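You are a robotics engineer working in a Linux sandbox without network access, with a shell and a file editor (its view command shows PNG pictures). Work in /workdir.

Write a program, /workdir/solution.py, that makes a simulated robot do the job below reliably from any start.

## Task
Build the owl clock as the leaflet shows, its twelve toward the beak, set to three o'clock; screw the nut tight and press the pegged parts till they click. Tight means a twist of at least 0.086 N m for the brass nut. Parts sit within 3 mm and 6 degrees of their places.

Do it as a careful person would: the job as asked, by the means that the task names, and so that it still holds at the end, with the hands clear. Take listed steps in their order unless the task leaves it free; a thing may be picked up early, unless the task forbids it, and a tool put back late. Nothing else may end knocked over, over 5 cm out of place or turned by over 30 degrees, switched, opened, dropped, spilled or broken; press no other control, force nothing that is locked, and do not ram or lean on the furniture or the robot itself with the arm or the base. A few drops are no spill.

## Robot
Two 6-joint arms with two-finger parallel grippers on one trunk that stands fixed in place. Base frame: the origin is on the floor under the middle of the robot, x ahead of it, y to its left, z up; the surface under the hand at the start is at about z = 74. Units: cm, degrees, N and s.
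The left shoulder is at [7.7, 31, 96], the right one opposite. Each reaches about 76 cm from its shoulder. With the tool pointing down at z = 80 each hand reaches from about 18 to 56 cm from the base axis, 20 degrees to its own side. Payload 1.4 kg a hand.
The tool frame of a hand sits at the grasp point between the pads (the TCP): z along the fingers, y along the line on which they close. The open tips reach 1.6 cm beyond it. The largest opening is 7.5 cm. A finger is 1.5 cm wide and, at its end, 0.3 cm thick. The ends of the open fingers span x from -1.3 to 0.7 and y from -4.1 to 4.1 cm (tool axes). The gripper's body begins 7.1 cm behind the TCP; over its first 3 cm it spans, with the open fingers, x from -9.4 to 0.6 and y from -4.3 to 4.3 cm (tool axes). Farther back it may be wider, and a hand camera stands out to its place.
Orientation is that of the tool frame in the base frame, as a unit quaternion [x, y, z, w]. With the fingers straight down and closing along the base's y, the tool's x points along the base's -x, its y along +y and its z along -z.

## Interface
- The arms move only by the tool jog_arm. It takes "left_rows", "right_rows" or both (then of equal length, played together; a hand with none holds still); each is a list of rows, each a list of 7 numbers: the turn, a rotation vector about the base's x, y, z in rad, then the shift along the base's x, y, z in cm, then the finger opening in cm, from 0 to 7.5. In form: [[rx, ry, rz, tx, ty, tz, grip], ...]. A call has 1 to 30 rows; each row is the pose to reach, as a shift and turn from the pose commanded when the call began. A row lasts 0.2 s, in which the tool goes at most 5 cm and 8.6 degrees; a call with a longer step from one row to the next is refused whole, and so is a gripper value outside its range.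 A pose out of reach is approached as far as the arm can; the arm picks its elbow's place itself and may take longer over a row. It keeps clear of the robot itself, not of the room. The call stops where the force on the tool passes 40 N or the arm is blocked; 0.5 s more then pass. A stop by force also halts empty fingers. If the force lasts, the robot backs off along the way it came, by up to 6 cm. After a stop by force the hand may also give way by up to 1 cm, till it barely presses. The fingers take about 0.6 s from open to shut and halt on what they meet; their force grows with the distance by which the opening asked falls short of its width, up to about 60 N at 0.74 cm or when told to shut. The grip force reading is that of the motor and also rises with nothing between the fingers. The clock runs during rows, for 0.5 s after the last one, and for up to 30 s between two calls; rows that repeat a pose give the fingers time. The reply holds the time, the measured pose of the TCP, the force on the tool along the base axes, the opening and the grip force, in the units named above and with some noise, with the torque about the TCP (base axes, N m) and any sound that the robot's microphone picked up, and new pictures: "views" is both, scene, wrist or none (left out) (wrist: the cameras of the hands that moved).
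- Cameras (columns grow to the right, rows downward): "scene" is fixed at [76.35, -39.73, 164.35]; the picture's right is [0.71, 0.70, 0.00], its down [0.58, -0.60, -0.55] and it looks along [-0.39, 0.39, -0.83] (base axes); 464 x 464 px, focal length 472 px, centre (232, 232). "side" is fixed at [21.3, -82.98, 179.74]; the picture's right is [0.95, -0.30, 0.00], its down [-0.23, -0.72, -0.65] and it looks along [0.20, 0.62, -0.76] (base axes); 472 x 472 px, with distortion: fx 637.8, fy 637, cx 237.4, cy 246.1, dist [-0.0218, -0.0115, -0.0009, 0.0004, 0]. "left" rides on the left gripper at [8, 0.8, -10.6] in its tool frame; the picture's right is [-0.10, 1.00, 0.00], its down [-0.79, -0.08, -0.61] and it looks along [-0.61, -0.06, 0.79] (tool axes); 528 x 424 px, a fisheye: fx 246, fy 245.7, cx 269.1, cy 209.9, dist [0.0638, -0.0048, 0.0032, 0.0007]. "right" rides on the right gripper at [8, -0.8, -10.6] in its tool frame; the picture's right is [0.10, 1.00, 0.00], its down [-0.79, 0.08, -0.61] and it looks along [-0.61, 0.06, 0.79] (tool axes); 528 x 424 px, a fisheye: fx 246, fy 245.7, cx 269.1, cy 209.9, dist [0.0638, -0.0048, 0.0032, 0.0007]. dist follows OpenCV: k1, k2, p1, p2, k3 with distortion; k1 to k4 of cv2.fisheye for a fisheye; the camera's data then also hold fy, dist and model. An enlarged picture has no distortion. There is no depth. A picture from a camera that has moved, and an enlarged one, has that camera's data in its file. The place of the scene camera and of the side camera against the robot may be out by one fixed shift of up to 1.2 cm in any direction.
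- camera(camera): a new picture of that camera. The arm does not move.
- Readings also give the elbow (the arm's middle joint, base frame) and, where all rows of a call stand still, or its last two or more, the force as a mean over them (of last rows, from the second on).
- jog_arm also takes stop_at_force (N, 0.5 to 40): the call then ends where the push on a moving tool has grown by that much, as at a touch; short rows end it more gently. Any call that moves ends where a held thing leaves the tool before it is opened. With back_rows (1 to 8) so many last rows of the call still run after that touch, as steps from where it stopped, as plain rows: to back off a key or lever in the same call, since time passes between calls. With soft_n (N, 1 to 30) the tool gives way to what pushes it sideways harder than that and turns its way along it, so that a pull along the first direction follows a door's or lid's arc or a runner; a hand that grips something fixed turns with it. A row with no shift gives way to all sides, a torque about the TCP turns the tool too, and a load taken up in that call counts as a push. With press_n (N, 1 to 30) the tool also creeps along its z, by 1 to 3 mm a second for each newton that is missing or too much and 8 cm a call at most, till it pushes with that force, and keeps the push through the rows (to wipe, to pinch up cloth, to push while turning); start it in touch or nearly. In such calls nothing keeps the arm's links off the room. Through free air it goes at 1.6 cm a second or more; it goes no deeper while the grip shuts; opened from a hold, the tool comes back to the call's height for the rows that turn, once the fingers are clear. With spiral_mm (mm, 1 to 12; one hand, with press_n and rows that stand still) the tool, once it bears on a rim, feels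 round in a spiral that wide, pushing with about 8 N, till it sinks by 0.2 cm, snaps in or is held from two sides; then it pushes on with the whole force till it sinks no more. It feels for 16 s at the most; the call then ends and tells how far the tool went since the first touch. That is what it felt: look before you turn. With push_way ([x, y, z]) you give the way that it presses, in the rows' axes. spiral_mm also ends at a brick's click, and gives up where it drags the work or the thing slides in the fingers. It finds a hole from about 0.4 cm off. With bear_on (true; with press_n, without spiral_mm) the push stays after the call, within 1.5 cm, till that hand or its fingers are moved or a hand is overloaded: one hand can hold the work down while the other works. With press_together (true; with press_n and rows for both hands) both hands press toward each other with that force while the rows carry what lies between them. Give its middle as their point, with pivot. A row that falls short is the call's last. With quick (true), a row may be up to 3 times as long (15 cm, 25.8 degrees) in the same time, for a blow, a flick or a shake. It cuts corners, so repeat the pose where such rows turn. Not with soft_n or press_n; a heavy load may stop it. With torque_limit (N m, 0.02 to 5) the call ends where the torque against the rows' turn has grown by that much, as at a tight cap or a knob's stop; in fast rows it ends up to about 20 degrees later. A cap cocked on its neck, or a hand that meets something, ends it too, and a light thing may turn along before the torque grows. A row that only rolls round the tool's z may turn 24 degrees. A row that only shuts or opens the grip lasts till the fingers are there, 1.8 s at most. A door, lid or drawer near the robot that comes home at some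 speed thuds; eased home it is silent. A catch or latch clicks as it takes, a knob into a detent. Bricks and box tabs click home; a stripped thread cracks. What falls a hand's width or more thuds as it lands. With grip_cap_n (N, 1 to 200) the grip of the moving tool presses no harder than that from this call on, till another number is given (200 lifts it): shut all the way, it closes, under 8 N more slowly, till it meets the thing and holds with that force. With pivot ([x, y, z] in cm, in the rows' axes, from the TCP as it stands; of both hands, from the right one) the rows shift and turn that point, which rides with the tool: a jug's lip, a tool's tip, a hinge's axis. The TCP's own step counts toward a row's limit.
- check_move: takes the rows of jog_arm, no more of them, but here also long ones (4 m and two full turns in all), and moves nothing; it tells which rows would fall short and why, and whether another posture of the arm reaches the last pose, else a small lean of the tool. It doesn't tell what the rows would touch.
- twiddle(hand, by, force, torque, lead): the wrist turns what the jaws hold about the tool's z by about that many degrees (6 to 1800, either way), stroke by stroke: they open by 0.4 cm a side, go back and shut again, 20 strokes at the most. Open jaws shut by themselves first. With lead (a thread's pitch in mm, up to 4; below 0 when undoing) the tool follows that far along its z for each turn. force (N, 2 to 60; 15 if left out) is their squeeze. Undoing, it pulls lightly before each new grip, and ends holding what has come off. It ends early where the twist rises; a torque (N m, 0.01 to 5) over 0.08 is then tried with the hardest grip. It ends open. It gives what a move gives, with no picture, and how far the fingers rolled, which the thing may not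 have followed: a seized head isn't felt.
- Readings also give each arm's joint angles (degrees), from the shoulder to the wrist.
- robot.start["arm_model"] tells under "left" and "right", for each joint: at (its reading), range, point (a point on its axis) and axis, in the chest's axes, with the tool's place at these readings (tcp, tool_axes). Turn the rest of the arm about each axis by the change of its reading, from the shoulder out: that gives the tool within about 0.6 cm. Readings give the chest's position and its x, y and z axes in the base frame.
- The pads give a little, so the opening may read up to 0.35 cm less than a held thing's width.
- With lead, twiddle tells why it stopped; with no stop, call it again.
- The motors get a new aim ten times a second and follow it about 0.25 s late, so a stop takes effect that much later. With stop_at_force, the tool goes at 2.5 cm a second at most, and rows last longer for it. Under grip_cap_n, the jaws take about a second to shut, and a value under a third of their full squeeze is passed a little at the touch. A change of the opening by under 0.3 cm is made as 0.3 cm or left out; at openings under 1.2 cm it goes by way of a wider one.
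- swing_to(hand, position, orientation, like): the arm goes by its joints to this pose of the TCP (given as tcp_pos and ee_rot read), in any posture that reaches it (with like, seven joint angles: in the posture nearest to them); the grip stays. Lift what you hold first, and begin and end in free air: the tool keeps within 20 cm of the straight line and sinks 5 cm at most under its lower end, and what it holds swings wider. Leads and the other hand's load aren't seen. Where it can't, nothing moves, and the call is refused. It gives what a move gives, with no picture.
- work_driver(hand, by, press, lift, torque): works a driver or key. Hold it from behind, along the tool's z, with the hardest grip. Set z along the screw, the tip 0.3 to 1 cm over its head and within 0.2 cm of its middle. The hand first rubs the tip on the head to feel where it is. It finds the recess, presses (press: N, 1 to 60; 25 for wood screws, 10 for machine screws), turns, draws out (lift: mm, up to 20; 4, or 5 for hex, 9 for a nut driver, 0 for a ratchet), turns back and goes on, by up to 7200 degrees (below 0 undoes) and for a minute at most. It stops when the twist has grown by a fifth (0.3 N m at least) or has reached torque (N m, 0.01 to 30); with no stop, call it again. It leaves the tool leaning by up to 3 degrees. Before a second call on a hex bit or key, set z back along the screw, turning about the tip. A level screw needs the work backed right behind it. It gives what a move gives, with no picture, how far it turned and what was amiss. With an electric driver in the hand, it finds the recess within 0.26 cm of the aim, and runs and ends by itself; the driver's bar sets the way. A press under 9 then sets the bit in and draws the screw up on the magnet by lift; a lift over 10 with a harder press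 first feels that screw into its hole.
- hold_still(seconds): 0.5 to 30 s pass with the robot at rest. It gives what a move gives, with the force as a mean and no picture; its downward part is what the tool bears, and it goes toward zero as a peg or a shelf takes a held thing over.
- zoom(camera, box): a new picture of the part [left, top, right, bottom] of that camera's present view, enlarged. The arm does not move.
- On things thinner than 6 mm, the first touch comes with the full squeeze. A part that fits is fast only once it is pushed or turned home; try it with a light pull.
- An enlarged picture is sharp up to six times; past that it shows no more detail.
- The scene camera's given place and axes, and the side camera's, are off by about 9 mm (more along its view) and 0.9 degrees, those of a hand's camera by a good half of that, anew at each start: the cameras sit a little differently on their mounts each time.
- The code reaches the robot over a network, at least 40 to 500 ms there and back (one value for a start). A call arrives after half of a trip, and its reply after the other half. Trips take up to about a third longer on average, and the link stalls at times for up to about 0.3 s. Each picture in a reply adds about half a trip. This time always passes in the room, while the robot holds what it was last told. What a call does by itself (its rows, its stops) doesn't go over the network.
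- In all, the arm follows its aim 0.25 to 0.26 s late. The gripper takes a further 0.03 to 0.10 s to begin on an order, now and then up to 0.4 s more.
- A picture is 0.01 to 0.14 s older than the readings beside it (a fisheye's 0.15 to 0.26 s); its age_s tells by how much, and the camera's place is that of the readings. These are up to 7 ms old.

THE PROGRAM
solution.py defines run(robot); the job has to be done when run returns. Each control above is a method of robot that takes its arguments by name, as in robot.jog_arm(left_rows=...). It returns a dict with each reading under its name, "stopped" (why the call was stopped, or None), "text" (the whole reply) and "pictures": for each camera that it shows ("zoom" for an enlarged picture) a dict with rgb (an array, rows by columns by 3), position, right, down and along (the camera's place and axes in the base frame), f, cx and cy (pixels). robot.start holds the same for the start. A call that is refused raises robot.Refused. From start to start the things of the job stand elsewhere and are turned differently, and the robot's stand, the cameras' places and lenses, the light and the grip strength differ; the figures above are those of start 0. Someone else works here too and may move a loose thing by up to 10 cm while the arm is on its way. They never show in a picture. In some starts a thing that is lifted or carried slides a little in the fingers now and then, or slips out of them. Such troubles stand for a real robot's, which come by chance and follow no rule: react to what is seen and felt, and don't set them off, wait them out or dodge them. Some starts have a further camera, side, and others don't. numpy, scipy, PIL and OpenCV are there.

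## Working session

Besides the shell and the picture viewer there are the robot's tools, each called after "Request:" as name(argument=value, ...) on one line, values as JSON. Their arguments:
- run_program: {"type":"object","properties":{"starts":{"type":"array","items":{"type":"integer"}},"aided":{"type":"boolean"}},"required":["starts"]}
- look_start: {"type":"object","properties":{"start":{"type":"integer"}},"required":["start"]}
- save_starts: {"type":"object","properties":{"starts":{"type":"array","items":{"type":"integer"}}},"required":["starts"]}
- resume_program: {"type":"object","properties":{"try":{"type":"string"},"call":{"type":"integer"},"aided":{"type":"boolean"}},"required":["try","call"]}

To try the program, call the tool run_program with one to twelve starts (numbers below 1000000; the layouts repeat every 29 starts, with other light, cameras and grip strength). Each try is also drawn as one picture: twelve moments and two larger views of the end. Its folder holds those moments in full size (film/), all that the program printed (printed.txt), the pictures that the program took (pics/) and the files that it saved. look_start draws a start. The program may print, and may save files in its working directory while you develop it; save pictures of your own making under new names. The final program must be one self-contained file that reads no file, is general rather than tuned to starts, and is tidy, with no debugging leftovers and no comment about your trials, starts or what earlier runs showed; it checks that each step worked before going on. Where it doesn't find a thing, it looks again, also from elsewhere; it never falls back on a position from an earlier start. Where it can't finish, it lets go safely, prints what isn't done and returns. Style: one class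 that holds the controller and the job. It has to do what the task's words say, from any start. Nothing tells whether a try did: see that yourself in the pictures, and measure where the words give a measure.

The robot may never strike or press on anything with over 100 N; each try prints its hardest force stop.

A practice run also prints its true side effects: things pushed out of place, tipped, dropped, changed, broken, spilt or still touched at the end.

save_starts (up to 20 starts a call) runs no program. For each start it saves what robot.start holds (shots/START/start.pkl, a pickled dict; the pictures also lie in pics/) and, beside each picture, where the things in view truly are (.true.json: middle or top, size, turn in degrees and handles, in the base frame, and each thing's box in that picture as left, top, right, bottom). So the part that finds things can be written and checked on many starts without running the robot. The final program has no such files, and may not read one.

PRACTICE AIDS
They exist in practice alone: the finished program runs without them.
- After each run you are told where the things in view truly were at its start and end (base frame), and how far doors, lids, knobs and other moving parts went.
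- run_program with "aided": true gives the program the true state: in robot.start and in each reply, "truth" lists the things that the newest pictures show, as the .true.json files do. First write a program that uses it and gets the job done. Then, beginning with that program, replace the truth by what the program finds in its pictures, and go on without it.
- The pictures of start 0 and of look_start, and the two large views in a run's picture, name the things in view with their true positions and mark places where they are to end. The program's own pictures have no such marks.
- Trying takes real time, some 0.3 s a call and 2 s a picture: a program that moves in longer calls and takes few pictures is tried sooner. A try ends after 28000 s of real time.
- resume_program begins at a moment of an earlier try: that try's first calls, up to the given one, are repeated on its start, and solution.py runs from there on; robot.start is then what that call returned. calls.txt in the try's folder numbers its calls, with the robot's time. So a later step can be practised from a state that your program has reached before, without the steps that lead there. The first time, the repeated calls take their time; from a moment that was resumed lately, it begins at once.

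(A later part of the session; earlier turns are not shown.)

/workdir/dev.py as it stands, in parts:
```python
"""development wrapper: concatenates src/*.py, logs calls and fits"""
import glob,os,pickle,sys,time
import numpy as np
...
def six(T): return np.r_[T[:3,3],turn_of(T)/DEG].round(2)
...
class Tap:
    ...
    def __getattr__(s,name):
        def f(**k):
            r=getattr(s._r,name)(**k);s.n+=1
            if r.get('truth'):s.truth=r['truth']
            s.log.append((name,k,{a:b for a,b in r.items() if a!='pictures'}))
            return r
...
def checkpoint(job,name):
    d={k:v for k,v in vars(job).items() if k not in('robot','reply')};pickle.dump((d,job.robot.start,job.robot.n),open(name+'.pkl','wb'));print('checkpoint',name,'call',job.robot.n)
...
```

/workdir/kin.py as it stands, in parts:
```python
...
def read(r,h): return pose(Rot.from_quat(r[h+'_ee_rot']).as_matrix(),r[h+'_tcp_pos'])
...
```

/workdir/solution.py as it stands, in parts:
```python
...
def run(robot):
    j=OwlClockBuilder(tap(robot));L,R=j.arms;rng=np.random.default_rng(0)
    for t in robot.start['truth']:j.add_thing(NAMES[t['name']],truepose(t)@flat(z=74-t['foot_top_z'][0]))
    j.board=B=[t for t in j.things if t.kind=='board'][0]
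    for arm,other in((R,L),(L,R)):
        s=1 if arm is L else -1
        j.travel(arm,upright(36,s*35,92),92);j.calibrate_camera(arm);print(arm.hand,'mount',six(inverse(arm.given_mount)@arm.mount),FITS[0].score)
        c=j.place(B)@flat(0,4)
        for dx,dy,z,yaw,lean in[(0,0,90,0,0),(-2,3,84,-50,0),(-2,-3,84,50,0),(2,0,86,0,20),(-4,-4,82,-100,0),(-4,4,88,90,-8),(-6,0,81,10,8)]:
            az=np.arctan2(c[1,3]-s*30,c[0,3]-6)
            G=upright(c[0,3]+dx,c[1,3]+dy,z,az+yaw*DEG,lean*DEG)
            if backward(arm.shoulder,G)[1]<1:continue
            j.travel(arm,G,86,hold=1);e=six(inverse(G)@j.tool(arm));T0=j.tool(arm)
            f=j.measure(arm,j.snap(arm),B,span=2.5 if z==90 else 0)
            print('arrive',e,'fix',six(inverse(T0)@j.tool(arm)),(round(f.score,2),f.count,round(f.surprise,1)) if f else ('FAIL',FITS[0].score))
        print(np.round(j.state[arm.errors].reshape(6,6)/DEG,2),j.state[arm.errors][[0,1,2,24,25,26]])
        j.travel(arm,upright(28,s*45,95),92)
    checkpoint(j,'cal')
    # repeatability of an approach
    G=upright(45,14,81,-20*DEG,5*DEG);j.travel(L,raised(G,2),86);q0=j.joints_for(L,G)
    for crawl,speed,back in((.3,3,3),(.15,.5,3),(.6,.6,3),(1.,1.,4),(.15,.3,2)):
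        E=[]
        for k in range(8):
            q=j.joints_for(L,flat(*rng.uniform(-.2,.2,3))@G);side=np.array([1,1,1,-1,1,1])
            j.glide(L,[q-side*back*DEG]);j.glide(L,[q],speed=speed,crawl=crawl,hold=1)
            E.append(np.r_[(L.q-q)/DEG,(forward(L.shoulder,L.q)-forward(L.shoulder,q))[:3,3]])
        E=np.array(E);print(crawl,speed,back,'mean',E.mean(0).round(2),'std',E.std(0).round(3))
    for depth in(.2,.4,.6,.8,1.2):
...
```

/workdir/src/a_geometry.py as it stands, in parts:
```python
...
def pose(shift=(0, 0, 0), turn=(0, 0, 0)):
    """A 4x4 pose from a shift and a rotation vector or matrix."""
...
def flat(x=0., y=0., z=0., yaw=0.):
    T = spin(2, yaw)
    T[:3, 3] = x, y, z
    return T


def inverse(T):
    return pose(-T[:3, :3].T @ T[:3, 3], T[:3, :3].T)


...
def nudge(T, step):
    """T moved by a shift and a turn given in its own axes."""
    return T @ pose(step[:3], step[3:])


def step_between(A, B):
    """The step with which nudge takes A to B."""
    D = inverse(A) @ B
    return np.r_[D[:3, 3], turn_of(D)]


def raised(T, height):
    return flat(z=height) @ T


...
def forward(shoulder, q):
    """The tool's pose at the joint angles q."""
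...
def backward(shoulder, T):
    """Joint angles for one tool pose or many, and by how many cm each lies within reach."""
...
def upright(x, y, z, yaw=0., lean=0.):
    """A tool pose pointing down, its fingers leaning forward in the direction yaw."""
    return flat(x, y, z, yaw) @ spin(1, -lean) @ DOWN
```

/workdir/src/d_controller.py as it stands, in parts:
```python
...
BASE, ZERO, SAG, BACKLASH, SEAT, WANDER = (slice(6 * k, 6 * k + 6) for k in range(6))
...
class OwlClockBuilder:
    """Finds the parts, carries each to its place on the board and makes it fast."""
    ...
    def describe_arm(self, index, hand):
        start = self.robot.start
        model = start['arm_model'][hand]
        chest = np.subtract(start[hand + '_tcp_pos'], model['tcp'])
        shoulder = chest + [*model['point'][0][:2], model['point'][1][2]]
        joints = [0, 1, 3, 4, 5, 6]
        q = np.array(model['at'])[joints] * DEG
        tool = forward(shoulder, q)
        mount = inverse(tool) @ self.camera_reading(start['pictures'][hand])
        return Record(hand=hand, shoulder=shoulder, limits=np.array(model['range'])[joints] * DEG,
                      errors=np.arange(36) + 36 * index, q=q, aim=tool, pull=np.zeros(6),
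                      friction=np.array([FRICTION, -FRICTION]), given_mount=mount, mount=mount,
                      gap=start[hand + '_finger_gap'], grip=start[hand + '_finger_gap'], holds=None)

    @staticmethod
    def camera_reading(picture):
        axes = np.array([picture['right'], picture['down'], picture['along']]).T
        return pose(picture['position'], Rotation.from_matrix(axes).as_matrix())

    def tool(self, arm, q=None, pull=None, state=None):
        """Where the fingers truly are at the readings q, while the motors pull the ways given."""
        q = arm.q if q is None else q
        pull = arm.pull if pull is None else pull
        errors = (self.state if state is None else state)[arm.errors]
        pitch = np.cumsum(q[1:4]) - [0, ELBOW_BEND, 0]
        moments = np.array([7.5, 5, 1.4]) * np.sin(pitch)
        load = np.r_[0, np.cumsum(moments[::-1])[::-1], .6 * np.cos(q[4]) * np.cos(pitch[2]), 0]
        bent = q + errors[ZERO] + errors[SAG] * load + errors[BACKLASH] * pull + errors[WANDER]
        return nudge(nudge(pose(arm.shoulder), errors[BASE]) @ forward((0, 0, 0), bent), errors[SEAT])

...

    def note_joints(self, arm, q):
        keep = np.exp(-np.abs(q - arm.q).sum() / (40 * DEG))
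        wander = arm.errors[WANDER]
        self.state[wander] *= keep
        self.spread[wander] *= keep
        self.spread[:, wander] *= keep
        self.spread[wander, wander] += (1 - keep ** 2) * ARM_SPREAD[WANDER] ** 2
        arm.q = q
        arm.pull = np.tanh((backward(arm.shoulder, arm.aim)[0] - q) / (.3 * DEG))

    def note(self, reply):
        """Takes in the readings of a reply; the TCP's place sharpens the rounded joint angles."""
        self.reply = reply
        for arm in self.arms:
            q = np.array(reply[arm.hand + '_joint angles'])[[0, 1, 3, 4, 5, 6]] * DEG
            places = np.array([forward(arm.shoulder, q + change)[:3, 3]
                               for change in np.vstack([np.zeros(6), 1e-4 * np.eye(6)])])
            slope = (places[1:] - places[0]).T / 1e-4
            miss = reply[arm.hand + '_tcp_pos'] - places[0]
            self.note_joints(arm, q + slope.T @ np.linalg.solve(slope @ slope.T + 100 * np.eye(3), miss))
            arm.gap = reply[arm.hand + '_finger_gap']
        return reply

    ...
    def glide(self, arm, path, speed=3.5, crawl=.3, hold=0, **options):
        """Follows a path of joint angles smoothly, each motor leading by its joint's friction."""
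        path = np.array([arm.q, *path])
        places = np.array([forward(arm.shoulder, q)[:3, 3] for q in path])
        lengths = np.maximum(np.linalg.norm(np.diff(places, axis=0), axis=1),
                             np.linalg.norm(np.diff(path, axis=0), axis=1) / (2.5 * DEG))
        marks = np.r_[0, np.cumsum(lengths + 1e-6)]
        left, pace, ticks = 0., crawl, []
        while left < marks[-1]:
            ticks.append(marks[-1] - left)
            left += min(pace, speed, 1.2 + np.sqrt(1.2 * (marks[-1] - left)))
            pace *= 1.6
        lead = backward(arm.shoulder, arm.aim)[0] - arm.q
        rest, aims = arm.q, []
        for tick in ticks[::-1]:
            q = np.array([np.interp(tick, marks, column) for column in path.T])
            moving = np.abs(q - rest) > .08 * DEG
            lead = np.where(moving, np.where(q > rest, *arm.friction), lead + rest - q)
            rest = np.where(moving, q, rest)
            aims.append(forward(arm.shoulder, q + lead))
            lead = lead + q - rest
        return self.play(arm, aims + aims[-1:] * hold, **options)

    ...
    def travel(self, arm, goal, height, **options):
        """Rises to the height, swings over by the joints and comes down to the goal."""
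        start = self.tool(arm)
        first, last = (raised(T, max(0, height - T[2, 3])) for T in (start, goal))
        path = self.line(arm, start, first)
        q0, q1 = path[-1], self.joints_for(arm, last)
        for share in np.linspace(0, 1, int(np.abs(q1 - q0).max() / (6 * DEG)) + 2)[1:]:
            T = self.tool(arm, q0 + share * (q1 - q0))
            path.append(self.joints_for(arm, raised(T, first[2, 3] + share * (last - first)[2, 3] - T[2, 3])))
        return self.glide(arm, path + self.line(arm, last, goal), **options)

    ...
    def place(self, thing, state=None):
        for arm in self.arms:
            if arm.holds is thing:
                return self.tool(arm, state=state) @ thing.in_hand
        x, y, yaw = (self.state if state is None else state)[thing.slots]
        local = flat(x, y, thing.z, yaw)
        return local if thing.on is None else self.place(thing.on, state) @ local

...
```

View /workdir/runs/009_start0/film.png

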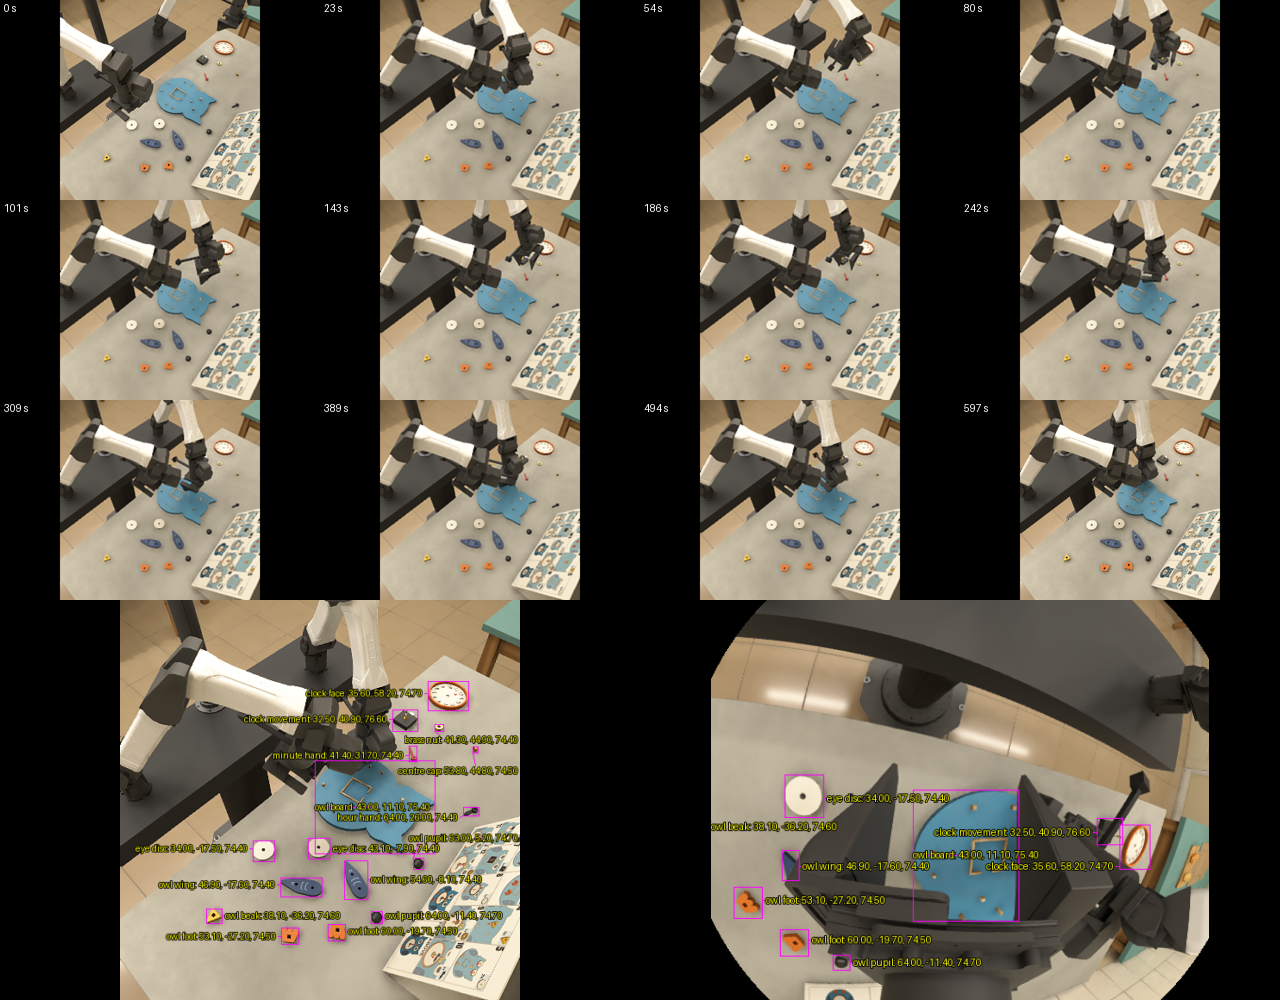

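```bash
cd /workdir && python3 - <<'E'
import re
s=open('src/d_controller.py').read()
s=s.replace("""        joints = [0, 1, 3, 4, 5, 6]
        q = np.array(model['at'])[joints] * DEG
        tool = forward(shoulder, q)
""","""        q = self.joint_angles(hand, model['at'])
        limits = np.sort([self.joint_angles(hand, ends) for ends in np.transpose(model['range'])], axis=0)
        tool = forward(shoulder, q)
""").replace("limits=np.array(model['range'])[joints] * DEG,","limits=limits,")
s=s.replace("""    @staticmethod
    def camera_reading""","""    @staticmethod
    def joint_angles(hand, readings):
        \"\"\"The six joint angles, those of the mirrored right arm counted like the left arm's.\"\"\"
        q = np.array(readings)[[0, 1, 3, 4, 5, 6]] * DEG
        return q if hand == 'left' else q * [-1, 1, 1, 1, -1, -1] + [0, 0, 0, 0, np.pi, 0]

    @staticmethod
    def camera_reading""")
s=s.replace("q = np.array(reply[arm.hand + '_joint angles'])[[0, 1, 3, 4, 5, 6]] * DEG","q = self.joint_angles(arm.hand, reply[arm.hand + '_joint angles'])")
open('src/d_controller.py','w').write(s)
E
cat > t1.py <<'E'
from dev import *
import kin
st,log=pickle.load(open('runs/007_start0/log.pkl','rb'))
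j=OwlClockBuilder(Record(start=st))
for arm in j.arms:
    print(arm.limits/DEG,six(arm.given_mount))
    print(np.abs([step_between(kin.read(l['state'],arm.hand),forward(arm.shoulder,j.joint_angles(arm.hand,l['state'][arm.hand+'_joint angles']))) for l in log]).max(0))
E
python3 t1.py
```

```text
[[-148.  -88.    2.  -88.    2. -118.]
 [ 173.  118.  175.   88.  178.  118.]] [  8.     0.87 -10.69 -28.52 -31.38  91.78]
[0.067 0.06  0.065 0.003 0.003 0.003]
[[-173.  -88.    2.  -88.    2. -118.]
 [ 148.  118.  175.   88.  178.  118.]] [  7.95  -0.79 -10.61 -30.65 -27.74  81.12]
[0.065 0.071 0.059 0.003 0.003 0.003]
```

Request:
run_program(starts=[0], aided=true)

```text
start 0: the program ran to its end; ended at 572 s after 182 calls; force stops 0; side effects: none; picture: runs/010_start0/film.png
truly, at the start (base frame, cm): owl board middle [42.3, 11.5, 75.4], turned -82.0 degrees; clock face middle [35.6, 58.2, 74.7], turned -36.0 degrees; eye disc middle [43.1, -7.9, 74.4], turned 108.0 degrees; eye disc middle [34.0, -17.5, 74.4], turned -165.0 degrees; clock movement middle [32.5, 40.9, 76.6], turned -1.0 degrees; brass nut middle [41.3, 44.9, 74.4], turned 159.0 degrees; hour hand middle [64.0, 26.0, 74.4], turned -113.0 degrees; minute hand middle [41.4, 31.7, 74.4], turned 53.0 degrees; centre cap middle [53.8, 44.8, 74.5], turned -7.0 degrees; owl wing middle [54.6, -8.1, 74.4], turned -112.0 degrees; owl pupil middle [64.0, -11.4, 74.7], turned 104.0 degrees; owl foot middle [60.0, -19.7, 74.5], turned 34.0 degrees; owl wing middle [46.9, -17.6, 74.4], turned -60.0 degrees; owl pupil middle [63.0, 5.2, 74.7], turned -121.0 degrees; owl foot middle [53.1, -27.2, 74.5], turned -144.0 degrees; owl beak middle [38.1, -36.2, 74.6], turned 2.0 degrees
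truly, at the end (base frame, cm): owl board middle [42.3, 11.5, 75.4], turned -82.0 degrees; clock face middle [35.6, 58.2, 74.7], turned -36.0 degrees; eye disc middle [43.1, -7.9, 74.4], turned 108.0 degrees; eye disc middle [34.0, -17.5, 74.4], turned -165.0 degrees; clock movement middle [32.5, 40.9, 76.6], turned -1.0 degrees; brass nut middle [41.3, 44.9, 74.4], turned 159.0 degrees; hour hand middle [64.0, 26.0, 74.4], turned -113.0 degrees; minute hand middle [41.4, 31.7, 74.4], turned 53.0 degrees; centre cap middle [53.8, 44.8, 74.5], turned -7.0 degrees; owl wing middle [54.6, -8.1, 74.4], turned -112.0 degrees; owl pupil middle [64.0, -11.4, 74.7], turned 104.0 degrees; owl foot middle [60.0, -19.7, 74.5], turned 34.0 degrees; owl wing middle [46.9, -17.6, 74.4], turned -60.0 degrees; owl pupil middle [63.0, 5.2, 74.7], turned -121.0 degrees; owl foot middle [53.1, -27.2, 74.5], turned -144.0 degrees; owl beak middle [38.1, -36.2, 74.6], turned 2.0 degrees
0.29  0.19  0.27  0.62 -0.71] (np.float64(0.95), np.int64(434), np.float64(6.2))
arrive [-3.62  8.71 -6.14 -5.51  0.43 -6.35] fix [ 0.04  0.26 -0.01 -0.33  0.3  -2.55] (np.float64(0.93), np.int64(495), np.float64(6.1))
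arrive [  1.21   7.38  -6.86  -3.3    0.31 -10.54] fix [ 0.11  0.01  0.1  -0.09  0.08  1.83] (np.float64(0.95), np.int64(471), np.float64(6.1))
arrive [ 13.03  -5.2  -11.09  -9.51  -0.84 -53.58] fix [ 0.03  0.03  0.02 -0.16 -0.01  0.11] (np.float64(0.95), np.int64(526), np.float64(1.5))
arrive [-15.91   4.16 -18.56  -4.1  -18.66  49.09] fix [ 0.26 -0.09 -0.2   0.63 -0.18 -0.03] (np.float64(0.97), np.int64(479), np.float64(20.1))
arrive [ -2.34  24.14 -23.42  -9.28  -0.5  -27.61] fix [-0.08  0.02  0.06 -0.04  0.09  0.46] (np.float64(0.94), np.int64(471), np.float64(14.0))
[[ 43.86   4.35 -44.11   0.03  -1.81  -0.14]
 [  0.32  -0.03   1.28   2.48   0.6    0.8 ]
 [  0.    -0.01   0.04   0.45   0.23   0.  ]
 [ -0.19  -0.07  -0.03  -0.13  -0.08  -0.11]
 [-12.59  -3.51  -0.31   0.14  -0.06  -3.68]
 [  0.03   0.01  -0.    -0.04  -0.06   0.  ]] [ 0.766  0.076 -0.77  -0.22  -0.061 -0.005]
checkpoint cal call 35
0.3 3 3 mean [-31.28 -17.52 -31.78  39.77   6.69   1.67  -0.98  24.11  25.95] std [1.968 0.368 1.151 0.283 0.059 0.204 0.104 1.358 0.501]
0.15 0.5 3 mean [ -8.06 -28.99  19.1    2.41   3.97   3.15  -4.59   8.31  10.95] std [0.115 0.756 0.872 0.08  0.504 0.182 0.479 0.344 0.805]
0.6 0.6 3 mean [ -8.05 -29.29  18.64   2.69   3.85   3.06  -4.46   8.23  11.27] std [0.14  0.176 0.373 0.299 0.099 0.123 0.081 0.075 0.064]
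1.0 1.0 4 mean [ -8.08 -29.16  18.62   2.77   2.91   2.82  -4.58   8.02  11.24] std [0.237 0.198 0.232 0.613 1.779 2.519 0.334 0.629 0.08 ]
0.15 0.3 2 mean [ -8.14 -29.37  18.76   2.54   3.97   3.1   -4.45   8.31  11.27] std [0.094 0.208 0.235 0.208 0.081 0.097 0.059 0.048 0.121]
0.2 0.15 [ 0.07 -0.03 -0.22] [ 0.01  0.19  0.27 -0.52 -0.01  0.  ]
0.2 0.6 [ 0.1  -0.03 -0.09] [ 0.01  0.14  0.04 -0.32 -0.    0.  ]
0.4 0.15 [ 0.14 -0.01 -0.31] [-0.03  0.33  0.32 -0.77  0.01 -0.  ]
0.4 0.6 [ 0.07 -0.03 -0.33] [ 0.01  0.32  0.35 -0.66 -0.01  0.  ]
0.6 0.15 [ 0.09 -0.06 -0.48] [ 0.04  0.33  0.69 -1.13 -0.02  0.01]
0.6 0.6 [-0.03  0.01 -0.57] [-0.    0.33  0.88 -1.04  0.   -0.  ]
0.8 0.15 [ 0.16 -0.04 -0.81] [-0.    0.6   1.12 -1.87  0.   -0.  ]
0.8 0.6 [-0.09 -0.03 -0.73] [ 0.09  0.49  1.04 -1.16  0.01 -0.  ]
1.2 0.15 [ 0.13 -0.06 -1.11] [ 0.03  0.83  1.5  -2.32 -0.02  0.  ]
1.2 0.6 [-0.12 -0.04 -1.15] [ 0.11  0.65  1.8  -2.07 -0.    0.  ]
```

```bash
cd /workdir && head -20 runs/010_start0/printed.txt | cut -c1-170; head -30 runs/010_start0/calls.txt | tr '\n' ';'; grep -n "def play" -A18 src/d_controller.py
```

```text
right mount [ 0.36 -0.05  0.43 -0.31 -0.04 -0.36] 0.9849624060150376
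arrive [ 0.69 -0.21  0.2   0.28 -0.01 -0.51] fix [-0.34 -0.08  0.34 -0.11 -2.5  -1.21] (np.float64(0.96), np.int64(465), np.float64(1.5))
[[-4.44  2.21 -5.49 -0.27 -0.4   0.13]
 [-0.2   0.1   0.06  0.04 -1.93  0.12]
 [ 0.    0.    0.    0.4   0.3   0.  ]
 [-0.2  -0.1   0.   -0.03 -0.12 -0.02]
 [ 0.83 -0.37  0.61 -0.02 -0.13 -0.8 ]
 [-0.    0.    0.    0.   -0.    0.  ]] [-0.077  0.039 -0.096  0.014 -0.006  0.011]
left mount [-0.17  0.03 -0.21 -0.09  0.26 -0.11] 0.9841269841269841
arrive [ 3.04  6.86 -0.4  -0.81  0.25 -7.62] fix [ 0.06  0.23 -0.02 -0.94  1.95 -2.44] (np.float64(0.95), np.int64(549), np.float64(2.0))
arrive [  8.22   1.45  -2.85  -0.79   1.89 -10.47] fix [ 0.42 -0.29  0.19  0.27  0.62 -0.71] (np.float64(0.95), np.int64(434), np.float64(6.2))
arrive [-3.62  8.71 -6.14 -5.51  0.43 -6.35] fix [ 0.04  0.26 -0.01 -0.33  0.3  -2.55] (np.float64(0.93), np.int64(495), np.float64(6.1))
arrive [  1.21   7.38  -6.86  -3.3    0.31 -10.54] fix [ 0.11  0.01  0.1  -0.09  0.08  1.83] (np.float64(0.95), np.int64(471), np.float64(6.1))
arrive [ 13.03  -5.2  -11.09  -9.51  -0.84 -53.58] fix [ 0.03  0.03  0.02 -0.16 -0.01  0.11] (np.float64(0.95), np.int64(526), np.float64(1.5))
arrive [-15.91   4.16 -18.56  -4.1  -18.66  49.09] fix [ 0.26 -0.09 -0.2   0.63 -0.18 -0.03] (np.float64(0.97), np.int64(479), np.float64(20.1))
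arrive [ -2.34  24.14 -23.42  -9.28  -0.5  -27.61] fix [-0.08  0.02  0.06 -0.04  0.09  0.46] (np.float64(0.94), np.int64(471), np.float64(14.0))
[[ 43.86   4.35 -44.11   0.03  -1.81  -0.14]
 [  0.32  -0.03   1.28   2.48   0.6    0.8 ]
 [  0.    -0.01   0.04   0.45   0.23   0.  ]
 [ -0.19  -0.07  -0.03  -0.13  -0.08  -0.11]
1 2.5 s jog_arm;2 3.5 s jog_arm;3 3.7 s camera;4 5.0 s jog_arm;5 5.2 s zoom;6 6.4 s jog_arm;7 6.6 s zoom;8 8.1 s jog_arm;9 13.2 s jog_arm;10 13.4 s camera;11 15.6 s jog_arm;12 18.1 s jog_arm;13 19.0 s jog_arm;14 19.2 s camera;15 20.5 s jog_arm;16 20.7 s zoom;17 21.9 s jog_arm;18 22.1 s zoom;19 23.6 s jog_arm;20 25.7 s jog_arm;21 25.9 s camera;22 29.8 s jog_arm;23 30.0 s camera;24 34.1 s jog_arm;25 34.3 s camera;26 39.1 s jog_arm;27 39.3 s camera;28 43.2 s jog_arm;29 43.4 s camera;30 47.2 s jog_arm;97:    def play(self, arm, aims, **options):
98-        """Commands the poses one a row, with rows put in where a step is too long."""
99-        rows = []
100-        for before, aim in zip([arm.aim] + aims, aims):
101-            step = step_between(before, aim)
102-            count = int(max(np.linalg.norm(step[:3]) / 4.8, np.linalg.norm(step[3:]) / (8.3 * DEG))) + 1
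103-            rows += [nudge(before, step * k / count) for k in range(1, count + 1)]
104-        for first in range(0, len(rows), 30):
105-            batch = rows[first:first + 30]
106-            numbers = [[*turn_of(aim @ inverse(arm.aim)), *(aim - arm.aim)[:3, 3], arm.grip] for aim in batch]
107-            reply = self.robot.jog_arm(**{arm.hand + '_rows': np.array(numbers).tolist()}, **options)
108-            arm.aim = batch[-1]
109-            self.note(reply)
110-            if reply['stopped']:
111-                break
112-        return reply
113-
114-    def glide(self, arm, path, speed=3.5, crawl=.3, hold=0, **options):
115-        """Follows a path of joint angles smoothly, each motor leading by its joint's friction."""
```

View /workdir/runs/010_start0/film.png

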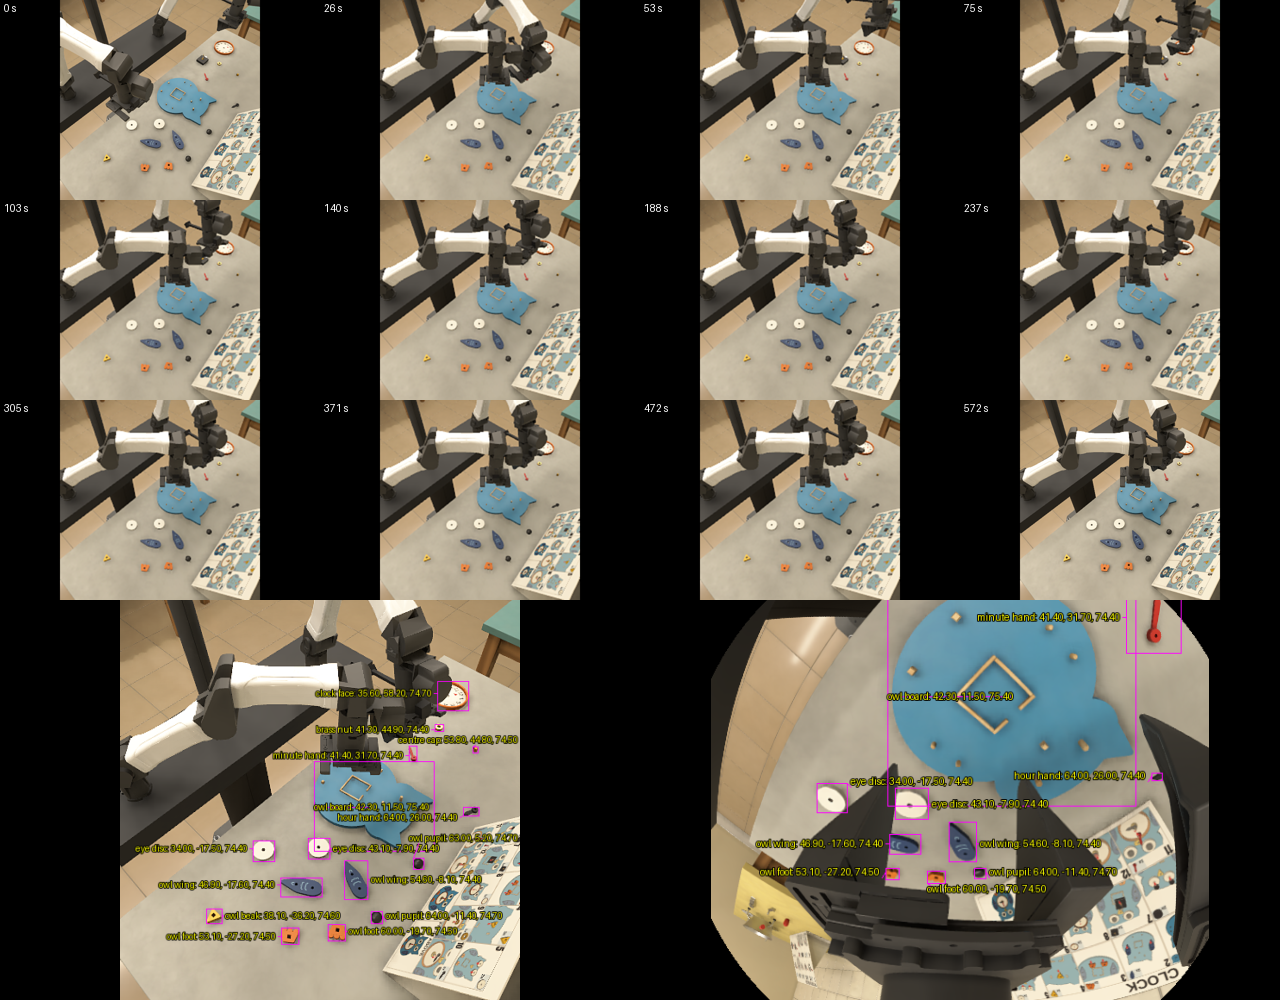

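```bash
cd /workdir && python3 - <<'E'
s=open('dev.py').read()
s=s.replace("""            s.log.append(""","""            odd=[l for l in r.get('text','').splitlines() if not re.match(r'(time_s|(left|right)_[a-z_ ]+|chest \\w+):|(left|right) joints allow',l)]
            if (odd or r.get('stopped')) and name not in('zoom','camera'):print(f'   [{s.n} {name}]',r.get('stopped'),'|',' / '.join(odd)[:400])
            s.log.append(""").replace("import glob,","import re,glob,")
open('dev.py','w').write(s)
s=open('solution.py').read()
s=s.replace("    checkpoint(j,'cal')\n","    checkpoint(j,'cal')\n    return\n")
s=s.replace("        j.travel(arm,upright(28,s*45,95),92)\n","        j.travel(arm,upright(28,s*45,95),92);print('parked',six(j.tool(arm))[:3],arm.q/DEG)\n")
open('solution.py','w').write(s)
E
```

```text
(no output)
```

Request:
run_program(starts=[0], aided=true)

```text
start 0: the program ran to its end; ended at 62 s after 37 calls; force stops 0; side effects: none; picture: runs/011_start0/film.png
truly, at the start (base frame, cm): owl board middle [42.3, 11.5, 75.4], turned -82.0 degrees; clock face middle [35.6, 58.2, 74.7], turned -36.0 degrees; eye disc middle [43.1, -7.9, 74.4], turned 108.0 degrees; eye disc middle [34.0, -17.5, 74.4], turned -165.0 degrees; clock movement middle [32.5, 40.9, 76.6], turned -1.0 degrees; brass nut middle [41.3, 44.9, 74.4], turned 159.0 degrees; hour hand middle [64.0, 26.0, 74.4], turned -113.0 degrees; minute hand middle [41.4, 31.7, 74.4], turned 53.0 degrees; centre cap middle [53.8, 44.8, 74.5], turned -7.0 degrees; owl wing middle [54.6, -8.1, 74.4], turned -112.0 degrees; owl pupil middle [64.0, -11.4, 74.7], turned 104.0 degrees; owl foot middle [60.0, -19.7, 74.5], turned 34.0 degrees; owl wing middle [46.9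, -17.6, 74.4], turned -60.0 degrees; owl pupil middle [63.0, 5.2, 74.7], turned -121.0 degrees; owl foot middle [53.1, -27.2, 74.5], turned -144.0 degrees; owl beak middle [38.1, -36.2, 74.6], turned 2.0 degrees
truly, at the end (base frame, cm): owl board middle [42.3, 11.5, 75.4], turned -82.0 degrees; clock face middle [35.6, 58.2, 74.7], turned -36.0 degrees; eye disc middle [43.1, -7.9, 74.4], turned 108.0 degrees; eye disc middle [34.0, -17.5, 74.4], turned -165.0 degrees; clock movement middle [32.5, 40.9, 76.6], turned -1.0 degrees; brass nut middle [41.3, 44.9, 74.4], turned 159.0 degrees; hour hand middle [64.0, 26.0, 74.4], turned -113.0 degrees; minute hand middle [41.4, 31.7, 74.4], turned 53.0 degrees; centre cap middle [53.8, 44.8, 74.5], turned -7.0 degrees; owl wing middle [54.6, -8.1, 74.4], turned -112.0 degrees; owl pupil middle [64.0, -11.4, 74.7], turned 104.0 degrees; owl foot middle [60.0, -19.7, 74.5], turned 34.0 degrees; owl wing middle [46.9, -17.6, 74.4], turned -60.0 degrees; owl pupil middle [63.0, 5.2, 74.7], turned -121.0 degrees; owl foot middle [53.1, -27.2, 74.5], turned -144.0 degrees; owl beak middle [38.1, -36.2, 74.6], turned 2.0 degrees
   -0.03 -0.12 -0.02]
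 [ 0.81 -0.37  0.62 -0.02 -0.13 -0.8 ]
 [-0.    0.    0.    0.   -0.    0.  ]] [-0.076  0.037 -0.098  0.014 -0.007  0.011]
   [11 jog_arm] None | right hand out of reach, approached as far as the arm can: row 6 (row 6: joint 4 at its end (1 is at the shoulder); short by 1.2 cm and 1.0 degrees)
parked [38.36  6.76 91.4 ] [-43.524  55.32   37.441  86.842  90.304 -93.792]
left mount [-0.17  0.03 -0.2  -0.08  0.26 -0.11] 0.9841269841269841
   [20 jog_arm] None | left hand out of reach, approached as far as the arm can: row 7 (row 7: the arm would meet the other arm; short by 1.8 cm and 2.0 degrees)
arrive [ 2.63  6.02 -0.32 -0.7   0.18 -6.58] fix [ 0.07  0.24 -0.04 -0.92  1.95 -2.48] (np.float64(0.96), np.int64(572), np.float64(2.0))
arrive [ 7.41  1.18 -0.24 -0.93  2.24 -6.75] fix [ 0.35 -0.2   0.08  0.18  0.57 -0.58] (np.float64(0.95), np.int64(401), np.float64(2.9))
arrive [-2.47  7.11 -0.25 -2.53  2.33 -7.03] fix [-0.04  0.2  -0.01 -0.49  0.25 -1.79] (np.float64(0.96), np.int64(495), np.float64(3.1))
arrive [ 3.34  6.33 -2.04 -1.09  2.48 -7.16] fix [ 0.28  0.    0.09 -0.28  0.23  0.48] (np.float64(0.94), np.int64(490), np.float64(8.5))
   [28 jog_arm] None | left hand out of reach, approached as far as the arm can: row 14 (row 14: the arm would meet the other arm; short by 0.8 cm and 6.0 degrees)
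arrive [ 12.04  -5.39  -4.13  -7.25  -0.44 -52.24] fix [ 0.12 -0.09  0.04 -0.    0.11  0.  ] (np.float64(0.95), np.int64(469), np.float64(2.1))
arrive [-11.52   3.01  -7.53  -9.34  -0.16 -50.54] fix [-0.08 -0.11 -0.11  0.3   0.39 -0.48] (np.float64(0.97), np.int64(273), np.float64(9.4))
   [33 jog_arm] None | left hand out of reach, approached as far as the arm can: row 2 (row 2: joint 4 at its end (1 is at the shoulder); short by 1.8 cm and 5.0 degrees)
arrive [  -0.96   19.25  -10.25  -17.38   21.83 -138.  ] fix [ 0.03 -0.05  0.02  0.02  0.15  0.65] (np.float64(0.99), np.int64(219), np.float64(15.2))
[[37.34 -4.03 -8.57 -0.3  -0.72 -0.06]
 [ 0.07  0.17  1.32  1.41  1.28  0.82]
 [ 0.   -0.03  0.06  0.53  0.24  0.  ]
 [-0.2  -0.   -0.08 -0.04 -0.06 -0.  ]
 [-8.32 -6.63 -8.98  0.05 -0.14 -3.56]
 [ 0.07 -0.01 -0.02 -0.01 -0.04 -0.12]] [ 0.652 -0.07  -0.15  -0.145 -0.116 -0.157]
   [36 jog_arm] None | left hand out of reach, approached as far as the arm can: row 2 (row 2: joint 6 at its end (1 is at the shoulder); short by 0.4 cm and 3.0 degrees)
parked [40.39 34.58 92.62] [-14.787  29.202  81.124  82.622  89.996  93.596]
checkpoint cal call 37
```

```bash
cd /workdir && head -14 $(ls -d runs/* | tail -1)/printed.txt | cut -c1-420
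```

```text
right mount [ 0.36 -0.05  0.43 -0.3  -0.04 -0.36] 0.9849624060150376
arrive [ 0.64 -0.27  0.26  0.23  0.01 -0.45] fix [-0.33 -0.08  0.36 -0.13 -2.52 -1.23] (np.float64(0.97), np.int64(466), np.float64(1.5))
[[-4.37  2.13 -5.59 -0.27 -0.39  0.13]
 [-0.2   0.1   0.07  0.04 -1.93  0.13]
 [ 0.    0.    0.    0.4   0.3   0.  ]
 [-0.2  -0.1   0.   -0.03 -0.12 -0.02]
 [ 0.81 -0.37  0.62 -0.02 -0.13 -0.8 ]
 [-0.    0.    0.    0.   -0.    0.  ]] [-0.076  0.037 -0.098  0.014 -0.007  0.011]
   [11 jog_arm] None | right hand out of reach, approached as far as the arm can: row 6 (row 6: joint 4 at its end (1 is at the shoulder); short by 1.2 cm and 1.0 degrees)
parked [38.36  6.76 91.4 ] [-43.524  55.32   37.441  86.842  90.304 -93.792]
left mount [-0.17  0.03 -0.2  -0.08  0.26 -0.11] 0.9841269841269841
   [20 jog_arm] None | left hand out of reach, approached as far as the arm can: row 7 (row 7: the arm would meet the other arm; short by 1.8 cm and 2.0 degrees)
arrive [ 2.63  6.02 -0.32 -0.7   0.18 -6.58] fix [ 0.07  0.24 -0.04 -0.92  1.95 -2.48] (np.float64(0.96), np.int64(572), np.float64(2.0))
arrive [ 7.41  1.18 -0.24 -0.93  2.24 -6.75] fix [ 0.35 -0.2   0.08  0.18  0.57 -0.58] (np.float64(0.95), np.int64(401), np.float64(2.9))
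```

```bash
cd /workdir
python3 - <<'E'
s=open('src/d_controller.py').read()
a=s.index("    def tool(self, arm");b=s.index("    def note_joints")
s=s[:a]+'''    @staticmethod
    def bending(errors, q, pull):
        """By how much the joints truly differ from their readings, while the motors pull the ways given."""
        pitch = np.cumsum(q[..., 1:4], -1) - [0, ELBOW_BEND, 0]
        load = np.zeros(q.shape)
        load[..., 3:0:-1] = np.cumsum((np.sin(pitch) * [7.5, 5, 1.4])[..., ::-1], -1)
        load[..., 4] = .6 * np.cos(q[..., 4]) * np.cos(pitch[..., 2])
        return errors[ZERO] + errors[SAG] * load + errors[BACKLASH] * pull + errors[WANDER]

    def tool(self, arm, state=None):
        """Where the fingers truly are."""
        errors = (self.state if state is None else state)[arm.errors]
        chain = forward((0, 0, 0), arm.q + self.bending(errors, arm.q, arm.pull))
        return nudge(nudge(pose(arm.shoulder), errors[BASE]) @ chain, errors[SEAT])

    def camera(self, arm, state=None):
        return self.tool(arm, state) @ arm.mount

    def solve(self, arm, T, pull=0.):
        """The readings at which the fingers truly are at T (one pose or many), and the reach to spare."""
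        errors = self.state[arm.errors]
        base, seat = nudge(pose(arm.shoulder), errors[BASE]), nudge(np.eye(4), errors[SEAT])
        bent, spare = backward(np.zeros(3), inverse(base) @ T @ inverse(seat))
        return bent - self.bending(errors, bent, pull), spare

    def joints_for(self, arm, T, pull=0.):
        return self.solve(arm, T, pull)[0]

    def room(self, arm, T):
        """How freely the arm reaches T (one pose or many): 1 or more is ample, below 0 is not at all."""
        q, spare = self.solve(arm, T)
        to_limits = np.minimum(q - arm.limits[0], arm.limits[1] - q).min(-1)
        return np.minimum((spare - .3) / 3, (to_limits - 3 * DEG) / (12 * DEG))

'''+s[b:]
s=s.replace("""            self.note(reply)
            if reply['stopped']:
                break
        return reply
""","""            self.note(reply)
            if reply['stopped'] or 'out of reach' in reply['text']:
                self.lose_aim(arm)
                break
        return reply

    def lose_aim(self, arm):
        \"\"\"After a call that chose its own end, the commanded pose is known only roughly.\"\"\"
        arm.aim, arm.anchored = forward(arm.shoulder, arm.q), False

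    def anchor(self, arm):
        \"\"\"In free air, makes the commanded pose known again by commanding the present one.\"\"\"
        if arm.anchored:
            return
        here = forward(arm.shoulder, arm.q)
        try:
            reply = self.robot.swing_to(hand=arm.hand, position=here[:3, 3].tolist(),
                                        orientation=Rotation.from_matrix(here[:3, :3]).as_quat().tolist(),
                                        like=list(self.reply[arm.hand + '_joint angles']))
        except self.robot.Refused:
            return
        arm.aim, arm.anchored = here, not reply['stopped']
        self.note(reply)
""")
s=s.replace("q=q, aim=tool, pull","q=q, aim=tool, anchored=True, pull")
s=s.replace("        path = np.array([arm.q, *path])\n","        path = np.array([arm.q, *np.clip(path, arm.limits[0] + 2.5 * DEG, arm.limits[1] - 2.5 * DEG)])\n")
s=s.replace("""            T = self.tool(arm, q0 + share * (q1 - q0))
            path.append(self.joints_for(arm, raised(T, first[2, 3] + share * (last - first)[2, 3] - T[2, 3])))
""","""            T = forward(arm.shoulder, q0 + share * (q1 - q0))
            path.append(backward(arm.shoulder, raised(T, np.interp(share, (0, 1), heights) - T[2, 3]))[0])
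""").replace("""        for share in np.linspace(0, 1, int(np.abs(q1""","""        heights = [forward(arm.shoulder, q)[2, 3] for q in (q0, q1)]
        for share in np.linspace(0, 1, int(np.abs(q1""")
open('src/d_controller.py','w').write(s)
s=open('solution.py').read()
s=s.replace("    return\n","").replace("if backward(arm.shoulder,G)[1]<1:continue","if j.room(arm,G)<0:continue").replace("c=j.place(B)@flat(0,4)","c=flat(0,-12*(s<0))@j.place(B)@flat(0,4)")
s+="""    for k in range(3):
        j.lose_aim(L);q=L.q;j.anchor(L);print('anchor',L.anchored,(L.q-q)/DEG);j.glide(L,[q0-side*3*DEG]);j.glide(L,[q0],speed=.6,crawl=.6,hold=1);print((L.q-q0)/DEG)
"""
open('solution.py','w').write(s)
E
python3 -c "import dev"
```

```text
(no output)
```

Request:
run_program(starts=[0], aided=true)

```text
start 0: the program ran to its end; ended at 356 s after 166 calls; force stops 0; side effects: none; picture: runs/012_start0/film.png
truly, at the start (base frame, cm): owl board middle [42.3, 11.5, 75.4], turned -82.0 degrees; clock face middle [35.6, 58.2, 74.7], turned -36.0 degrees; eye disc middle [43.1, -7.9, 74.4], turned 108.0 degrees; eye disc middle [34.0, -17.5, 74.4], turned -165.0 degrees; clock movement middle [32.5, 40.9, 76.6], turned -1.0 degrees; brass nut middle [41.3, 44.9, 74.4], turned 159.0 degrees; hour hand middle [64.0, 26.0, 74.4], turned -113.0 degrees; minute hand middle [41.4, 31.7, 74.4], turned 53.0 degrees; centre cap middle [53.8, 44.8, 74.5], turned -7.0 degrees; owl wing middle [54.6, -8.1, 74.4], turned -112.0 degrees; owl pupil middle [64.0, -11.4, 74.7], turned 104.0 degrees; owl foot middle [60.0, -19.7, 74.5], turned 34.0 degrees; owl wing middle [46.9, -17.6, 74.4], turned -60.0 degrees; owl pupil middle [63.0, 5.2, 74.7], turned -121.0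 degrees; owl foot middle [53.1, -27.2, 74.5], turned -144.0 degrees; owl beak middle [38.1, -36.2, 74.6], turned 2.0 degrees
truly, at the end (base frame, cm): owl board middle [42.3, 11.5, 75.4], turned -82.0 degrees; clock face middle [35.6, 58.2, 74.7], turned -36.0 degrees; eye disc middle [43.1, -7.9, 74.4], turned 108.0 degrees; eye disc middle [34.0, -17.5, 74.4], turned -165.0 degrees; clock movement middle [32.5, 40.9, 76.6], turned -1.0 degrees; brass nut middle [41.3, 44.9, 74.4], turned 159.0 degrees; hour hand middle [64.0, 26.0, 74.4], turned -113.0 degrees; minute hand middle [41.4, 31.7, 74.4], turned 53.0 degrees; centre cap middle [53.8, 44.8, 74.5], turned -7.0 degrees; owl wing middle [54.6, -8.1, 74.4], turned -112.0 degrees; owl pupil middle [64.0, -11.4, 74.7], turned 104.0 degrees; owl foot middle [60.0, -19.7, 74.5], turned 34.0 degrees; owl wing middle [46.9, -17.6, 74.4], turned -60.0 degrees; owl pupil middle [63.0, 5.2, 74.7], turned -121.0 degrees; owl foot middle [53.1, -27.2, 74.5], turned -144.0 degrees; owl beak middle [38.1, -36.2, 74.6], turned 2.0 degrees
(np.float64(0.95), np.int64(428), np.float64(1.0))
arrive [ 0.13 -0.36  0.42  0.66  0.   -0.04] fix [ 0.11 -0.18  0.06  0.09  0.48 -0.02] (np.float64(0.96), np.int64(455), np.float64(1.4))
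arrive [ 0.08  0.23  0.09 -0.21 -0.13  0.24] fix [-0.09 -0.03 -0.02  0.16  0.03 -0.04] (np.float64(0.96), np.int64(500), np.float64(0.4))
arrive [ 0.62  0.1   0.25 -0.45  0.97  0.12] fix [-0.07  0.01  0.03 -0.06 -0.08 -0.01] (np.float64(0.95), np.int64(456), np.float64(4.0))
[[ 28.75  -8.64 -18.96  -0.18  -0.74   0.05]
 [ -0.04   0.12   0.27   2.25   1.23   0.88]
 [  0.     0.01   0.03   0.44   0.32   0.  ]
 [ -0.23  -0.09   0.01  -0.11  -0.11  -0.06]
 [ -6.48  -9.42  -0.24   0.08   0.05  -3.7 ]
 [ -0.04   0.01  -0.02  -0.04   0.04   0.01]] [ 0.502 -0.151 -0.331 -0.113 -0.164 -0.004]
parked [27.79 44.9  95.11] [-30.101   5.825 104.22   67.695  89.098 -34.9  ]
checkpoint cal call 46
0.3 3 3 mean [-0.    0.41  0.51 -0.18  0.05  0.07 -0.31  0.14 -0.49] std [0.085 0.183 0.231 0.132 0.112 0.104 0.099 0.065 0.07 ]
0.15 0.5 3 mean [ 0.    0.32  0.79 -0.44  0.07  0.12 -0.33  0.15 -0.54] std [0.079 0.199 0.319 0.215 0.082 0.115 0.064 0.062 0.074]
0.6 0.6 3 mean [-0.01  0.27  0.57 -0.2   0.05  0.02 -0.29  0.15 -0.42] std [0.06  0.127 0.303 0.252 0.069 0.068 0.04  0.064 0.066]
1.0 1.0 4 mean [-0.06  0.28  0.92 -0.47  0.01 -0.08 -0.37  0.21 -0.56] std [0.077 0.171 0.392 0.308 0.106 0.168 0.109 0.063 0.058]
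0.15 0.3 2 mean [-0.04  0.27  0.82 -0.41  0.1   0.12 -0.34  0.19 -0.51] std [0.105 0.164 0.161 0.179 0.129 0.139 0.05  0.067 0.092]
0.2 0.15 [ 0.09 -0.01 -0.01] [ 0.    0.01 -0.   -0.2   0.1   0.  ]
0.2 0.6 [-0.   -0.02 -0.2 ] [ 0.01  0.24  0.07 -0.25 -0.    0.1 ]
0.4 0.15 [ 0.08 -0.03 -0.25] [ 0.01  0.32  0.04 -0.47  0.04  0.09]
0.4 0.6 [-0.06  0.03 -0.38] [ 0.02  0.28  0.44 -0.64  0.09  0.1 ]
0.6 0.15 [-0.11  0.05 -0.51] [ 0.03  0.2   0.9  -1.1   0.09  0.  ]
0.6 0.6 [ 0.06 -0.02 -0.53] [-0.01  0.7   0.04 -0.65  0.01  0.1 ]
0.8 0.15 [-0.07 -0.07 -0.8 ] [ 0.14  0.63  0.83 -1.49  0.08  0.1 ]
0.8 0.6 [-0.08  0.02 -0.95] [ 0.01  0.98  0.6  -1.29 -0.01  0.  ]
1.2 0.15 [ 0.08 -0.04 -0.97] [-0.    1.01  0.55 -1.65  0.    0.1 ]
1.2 0.6 [-0.03  0.03 -1.05] [-0.02  1.05  0.71 -1.61  0.01 -0.  ]
anchor True [-0.042 -0.075 -0.006 -0.119 -0.023  0.006]
[-0.102  0.685 -0.069  0.061  0.058 -0.124]
anchor True [-0.061 -0.091  0.01   0.004 -0.015  0.004]
[ 0.008  0.743 -0.228  0.169 -0.046  0.077]
anchor True [-0.026 -0.063 -0.034  0.002 -0.029 -0.092]
[-0.024  0.608  0.162  0.178 -0.034 -0.027]
```

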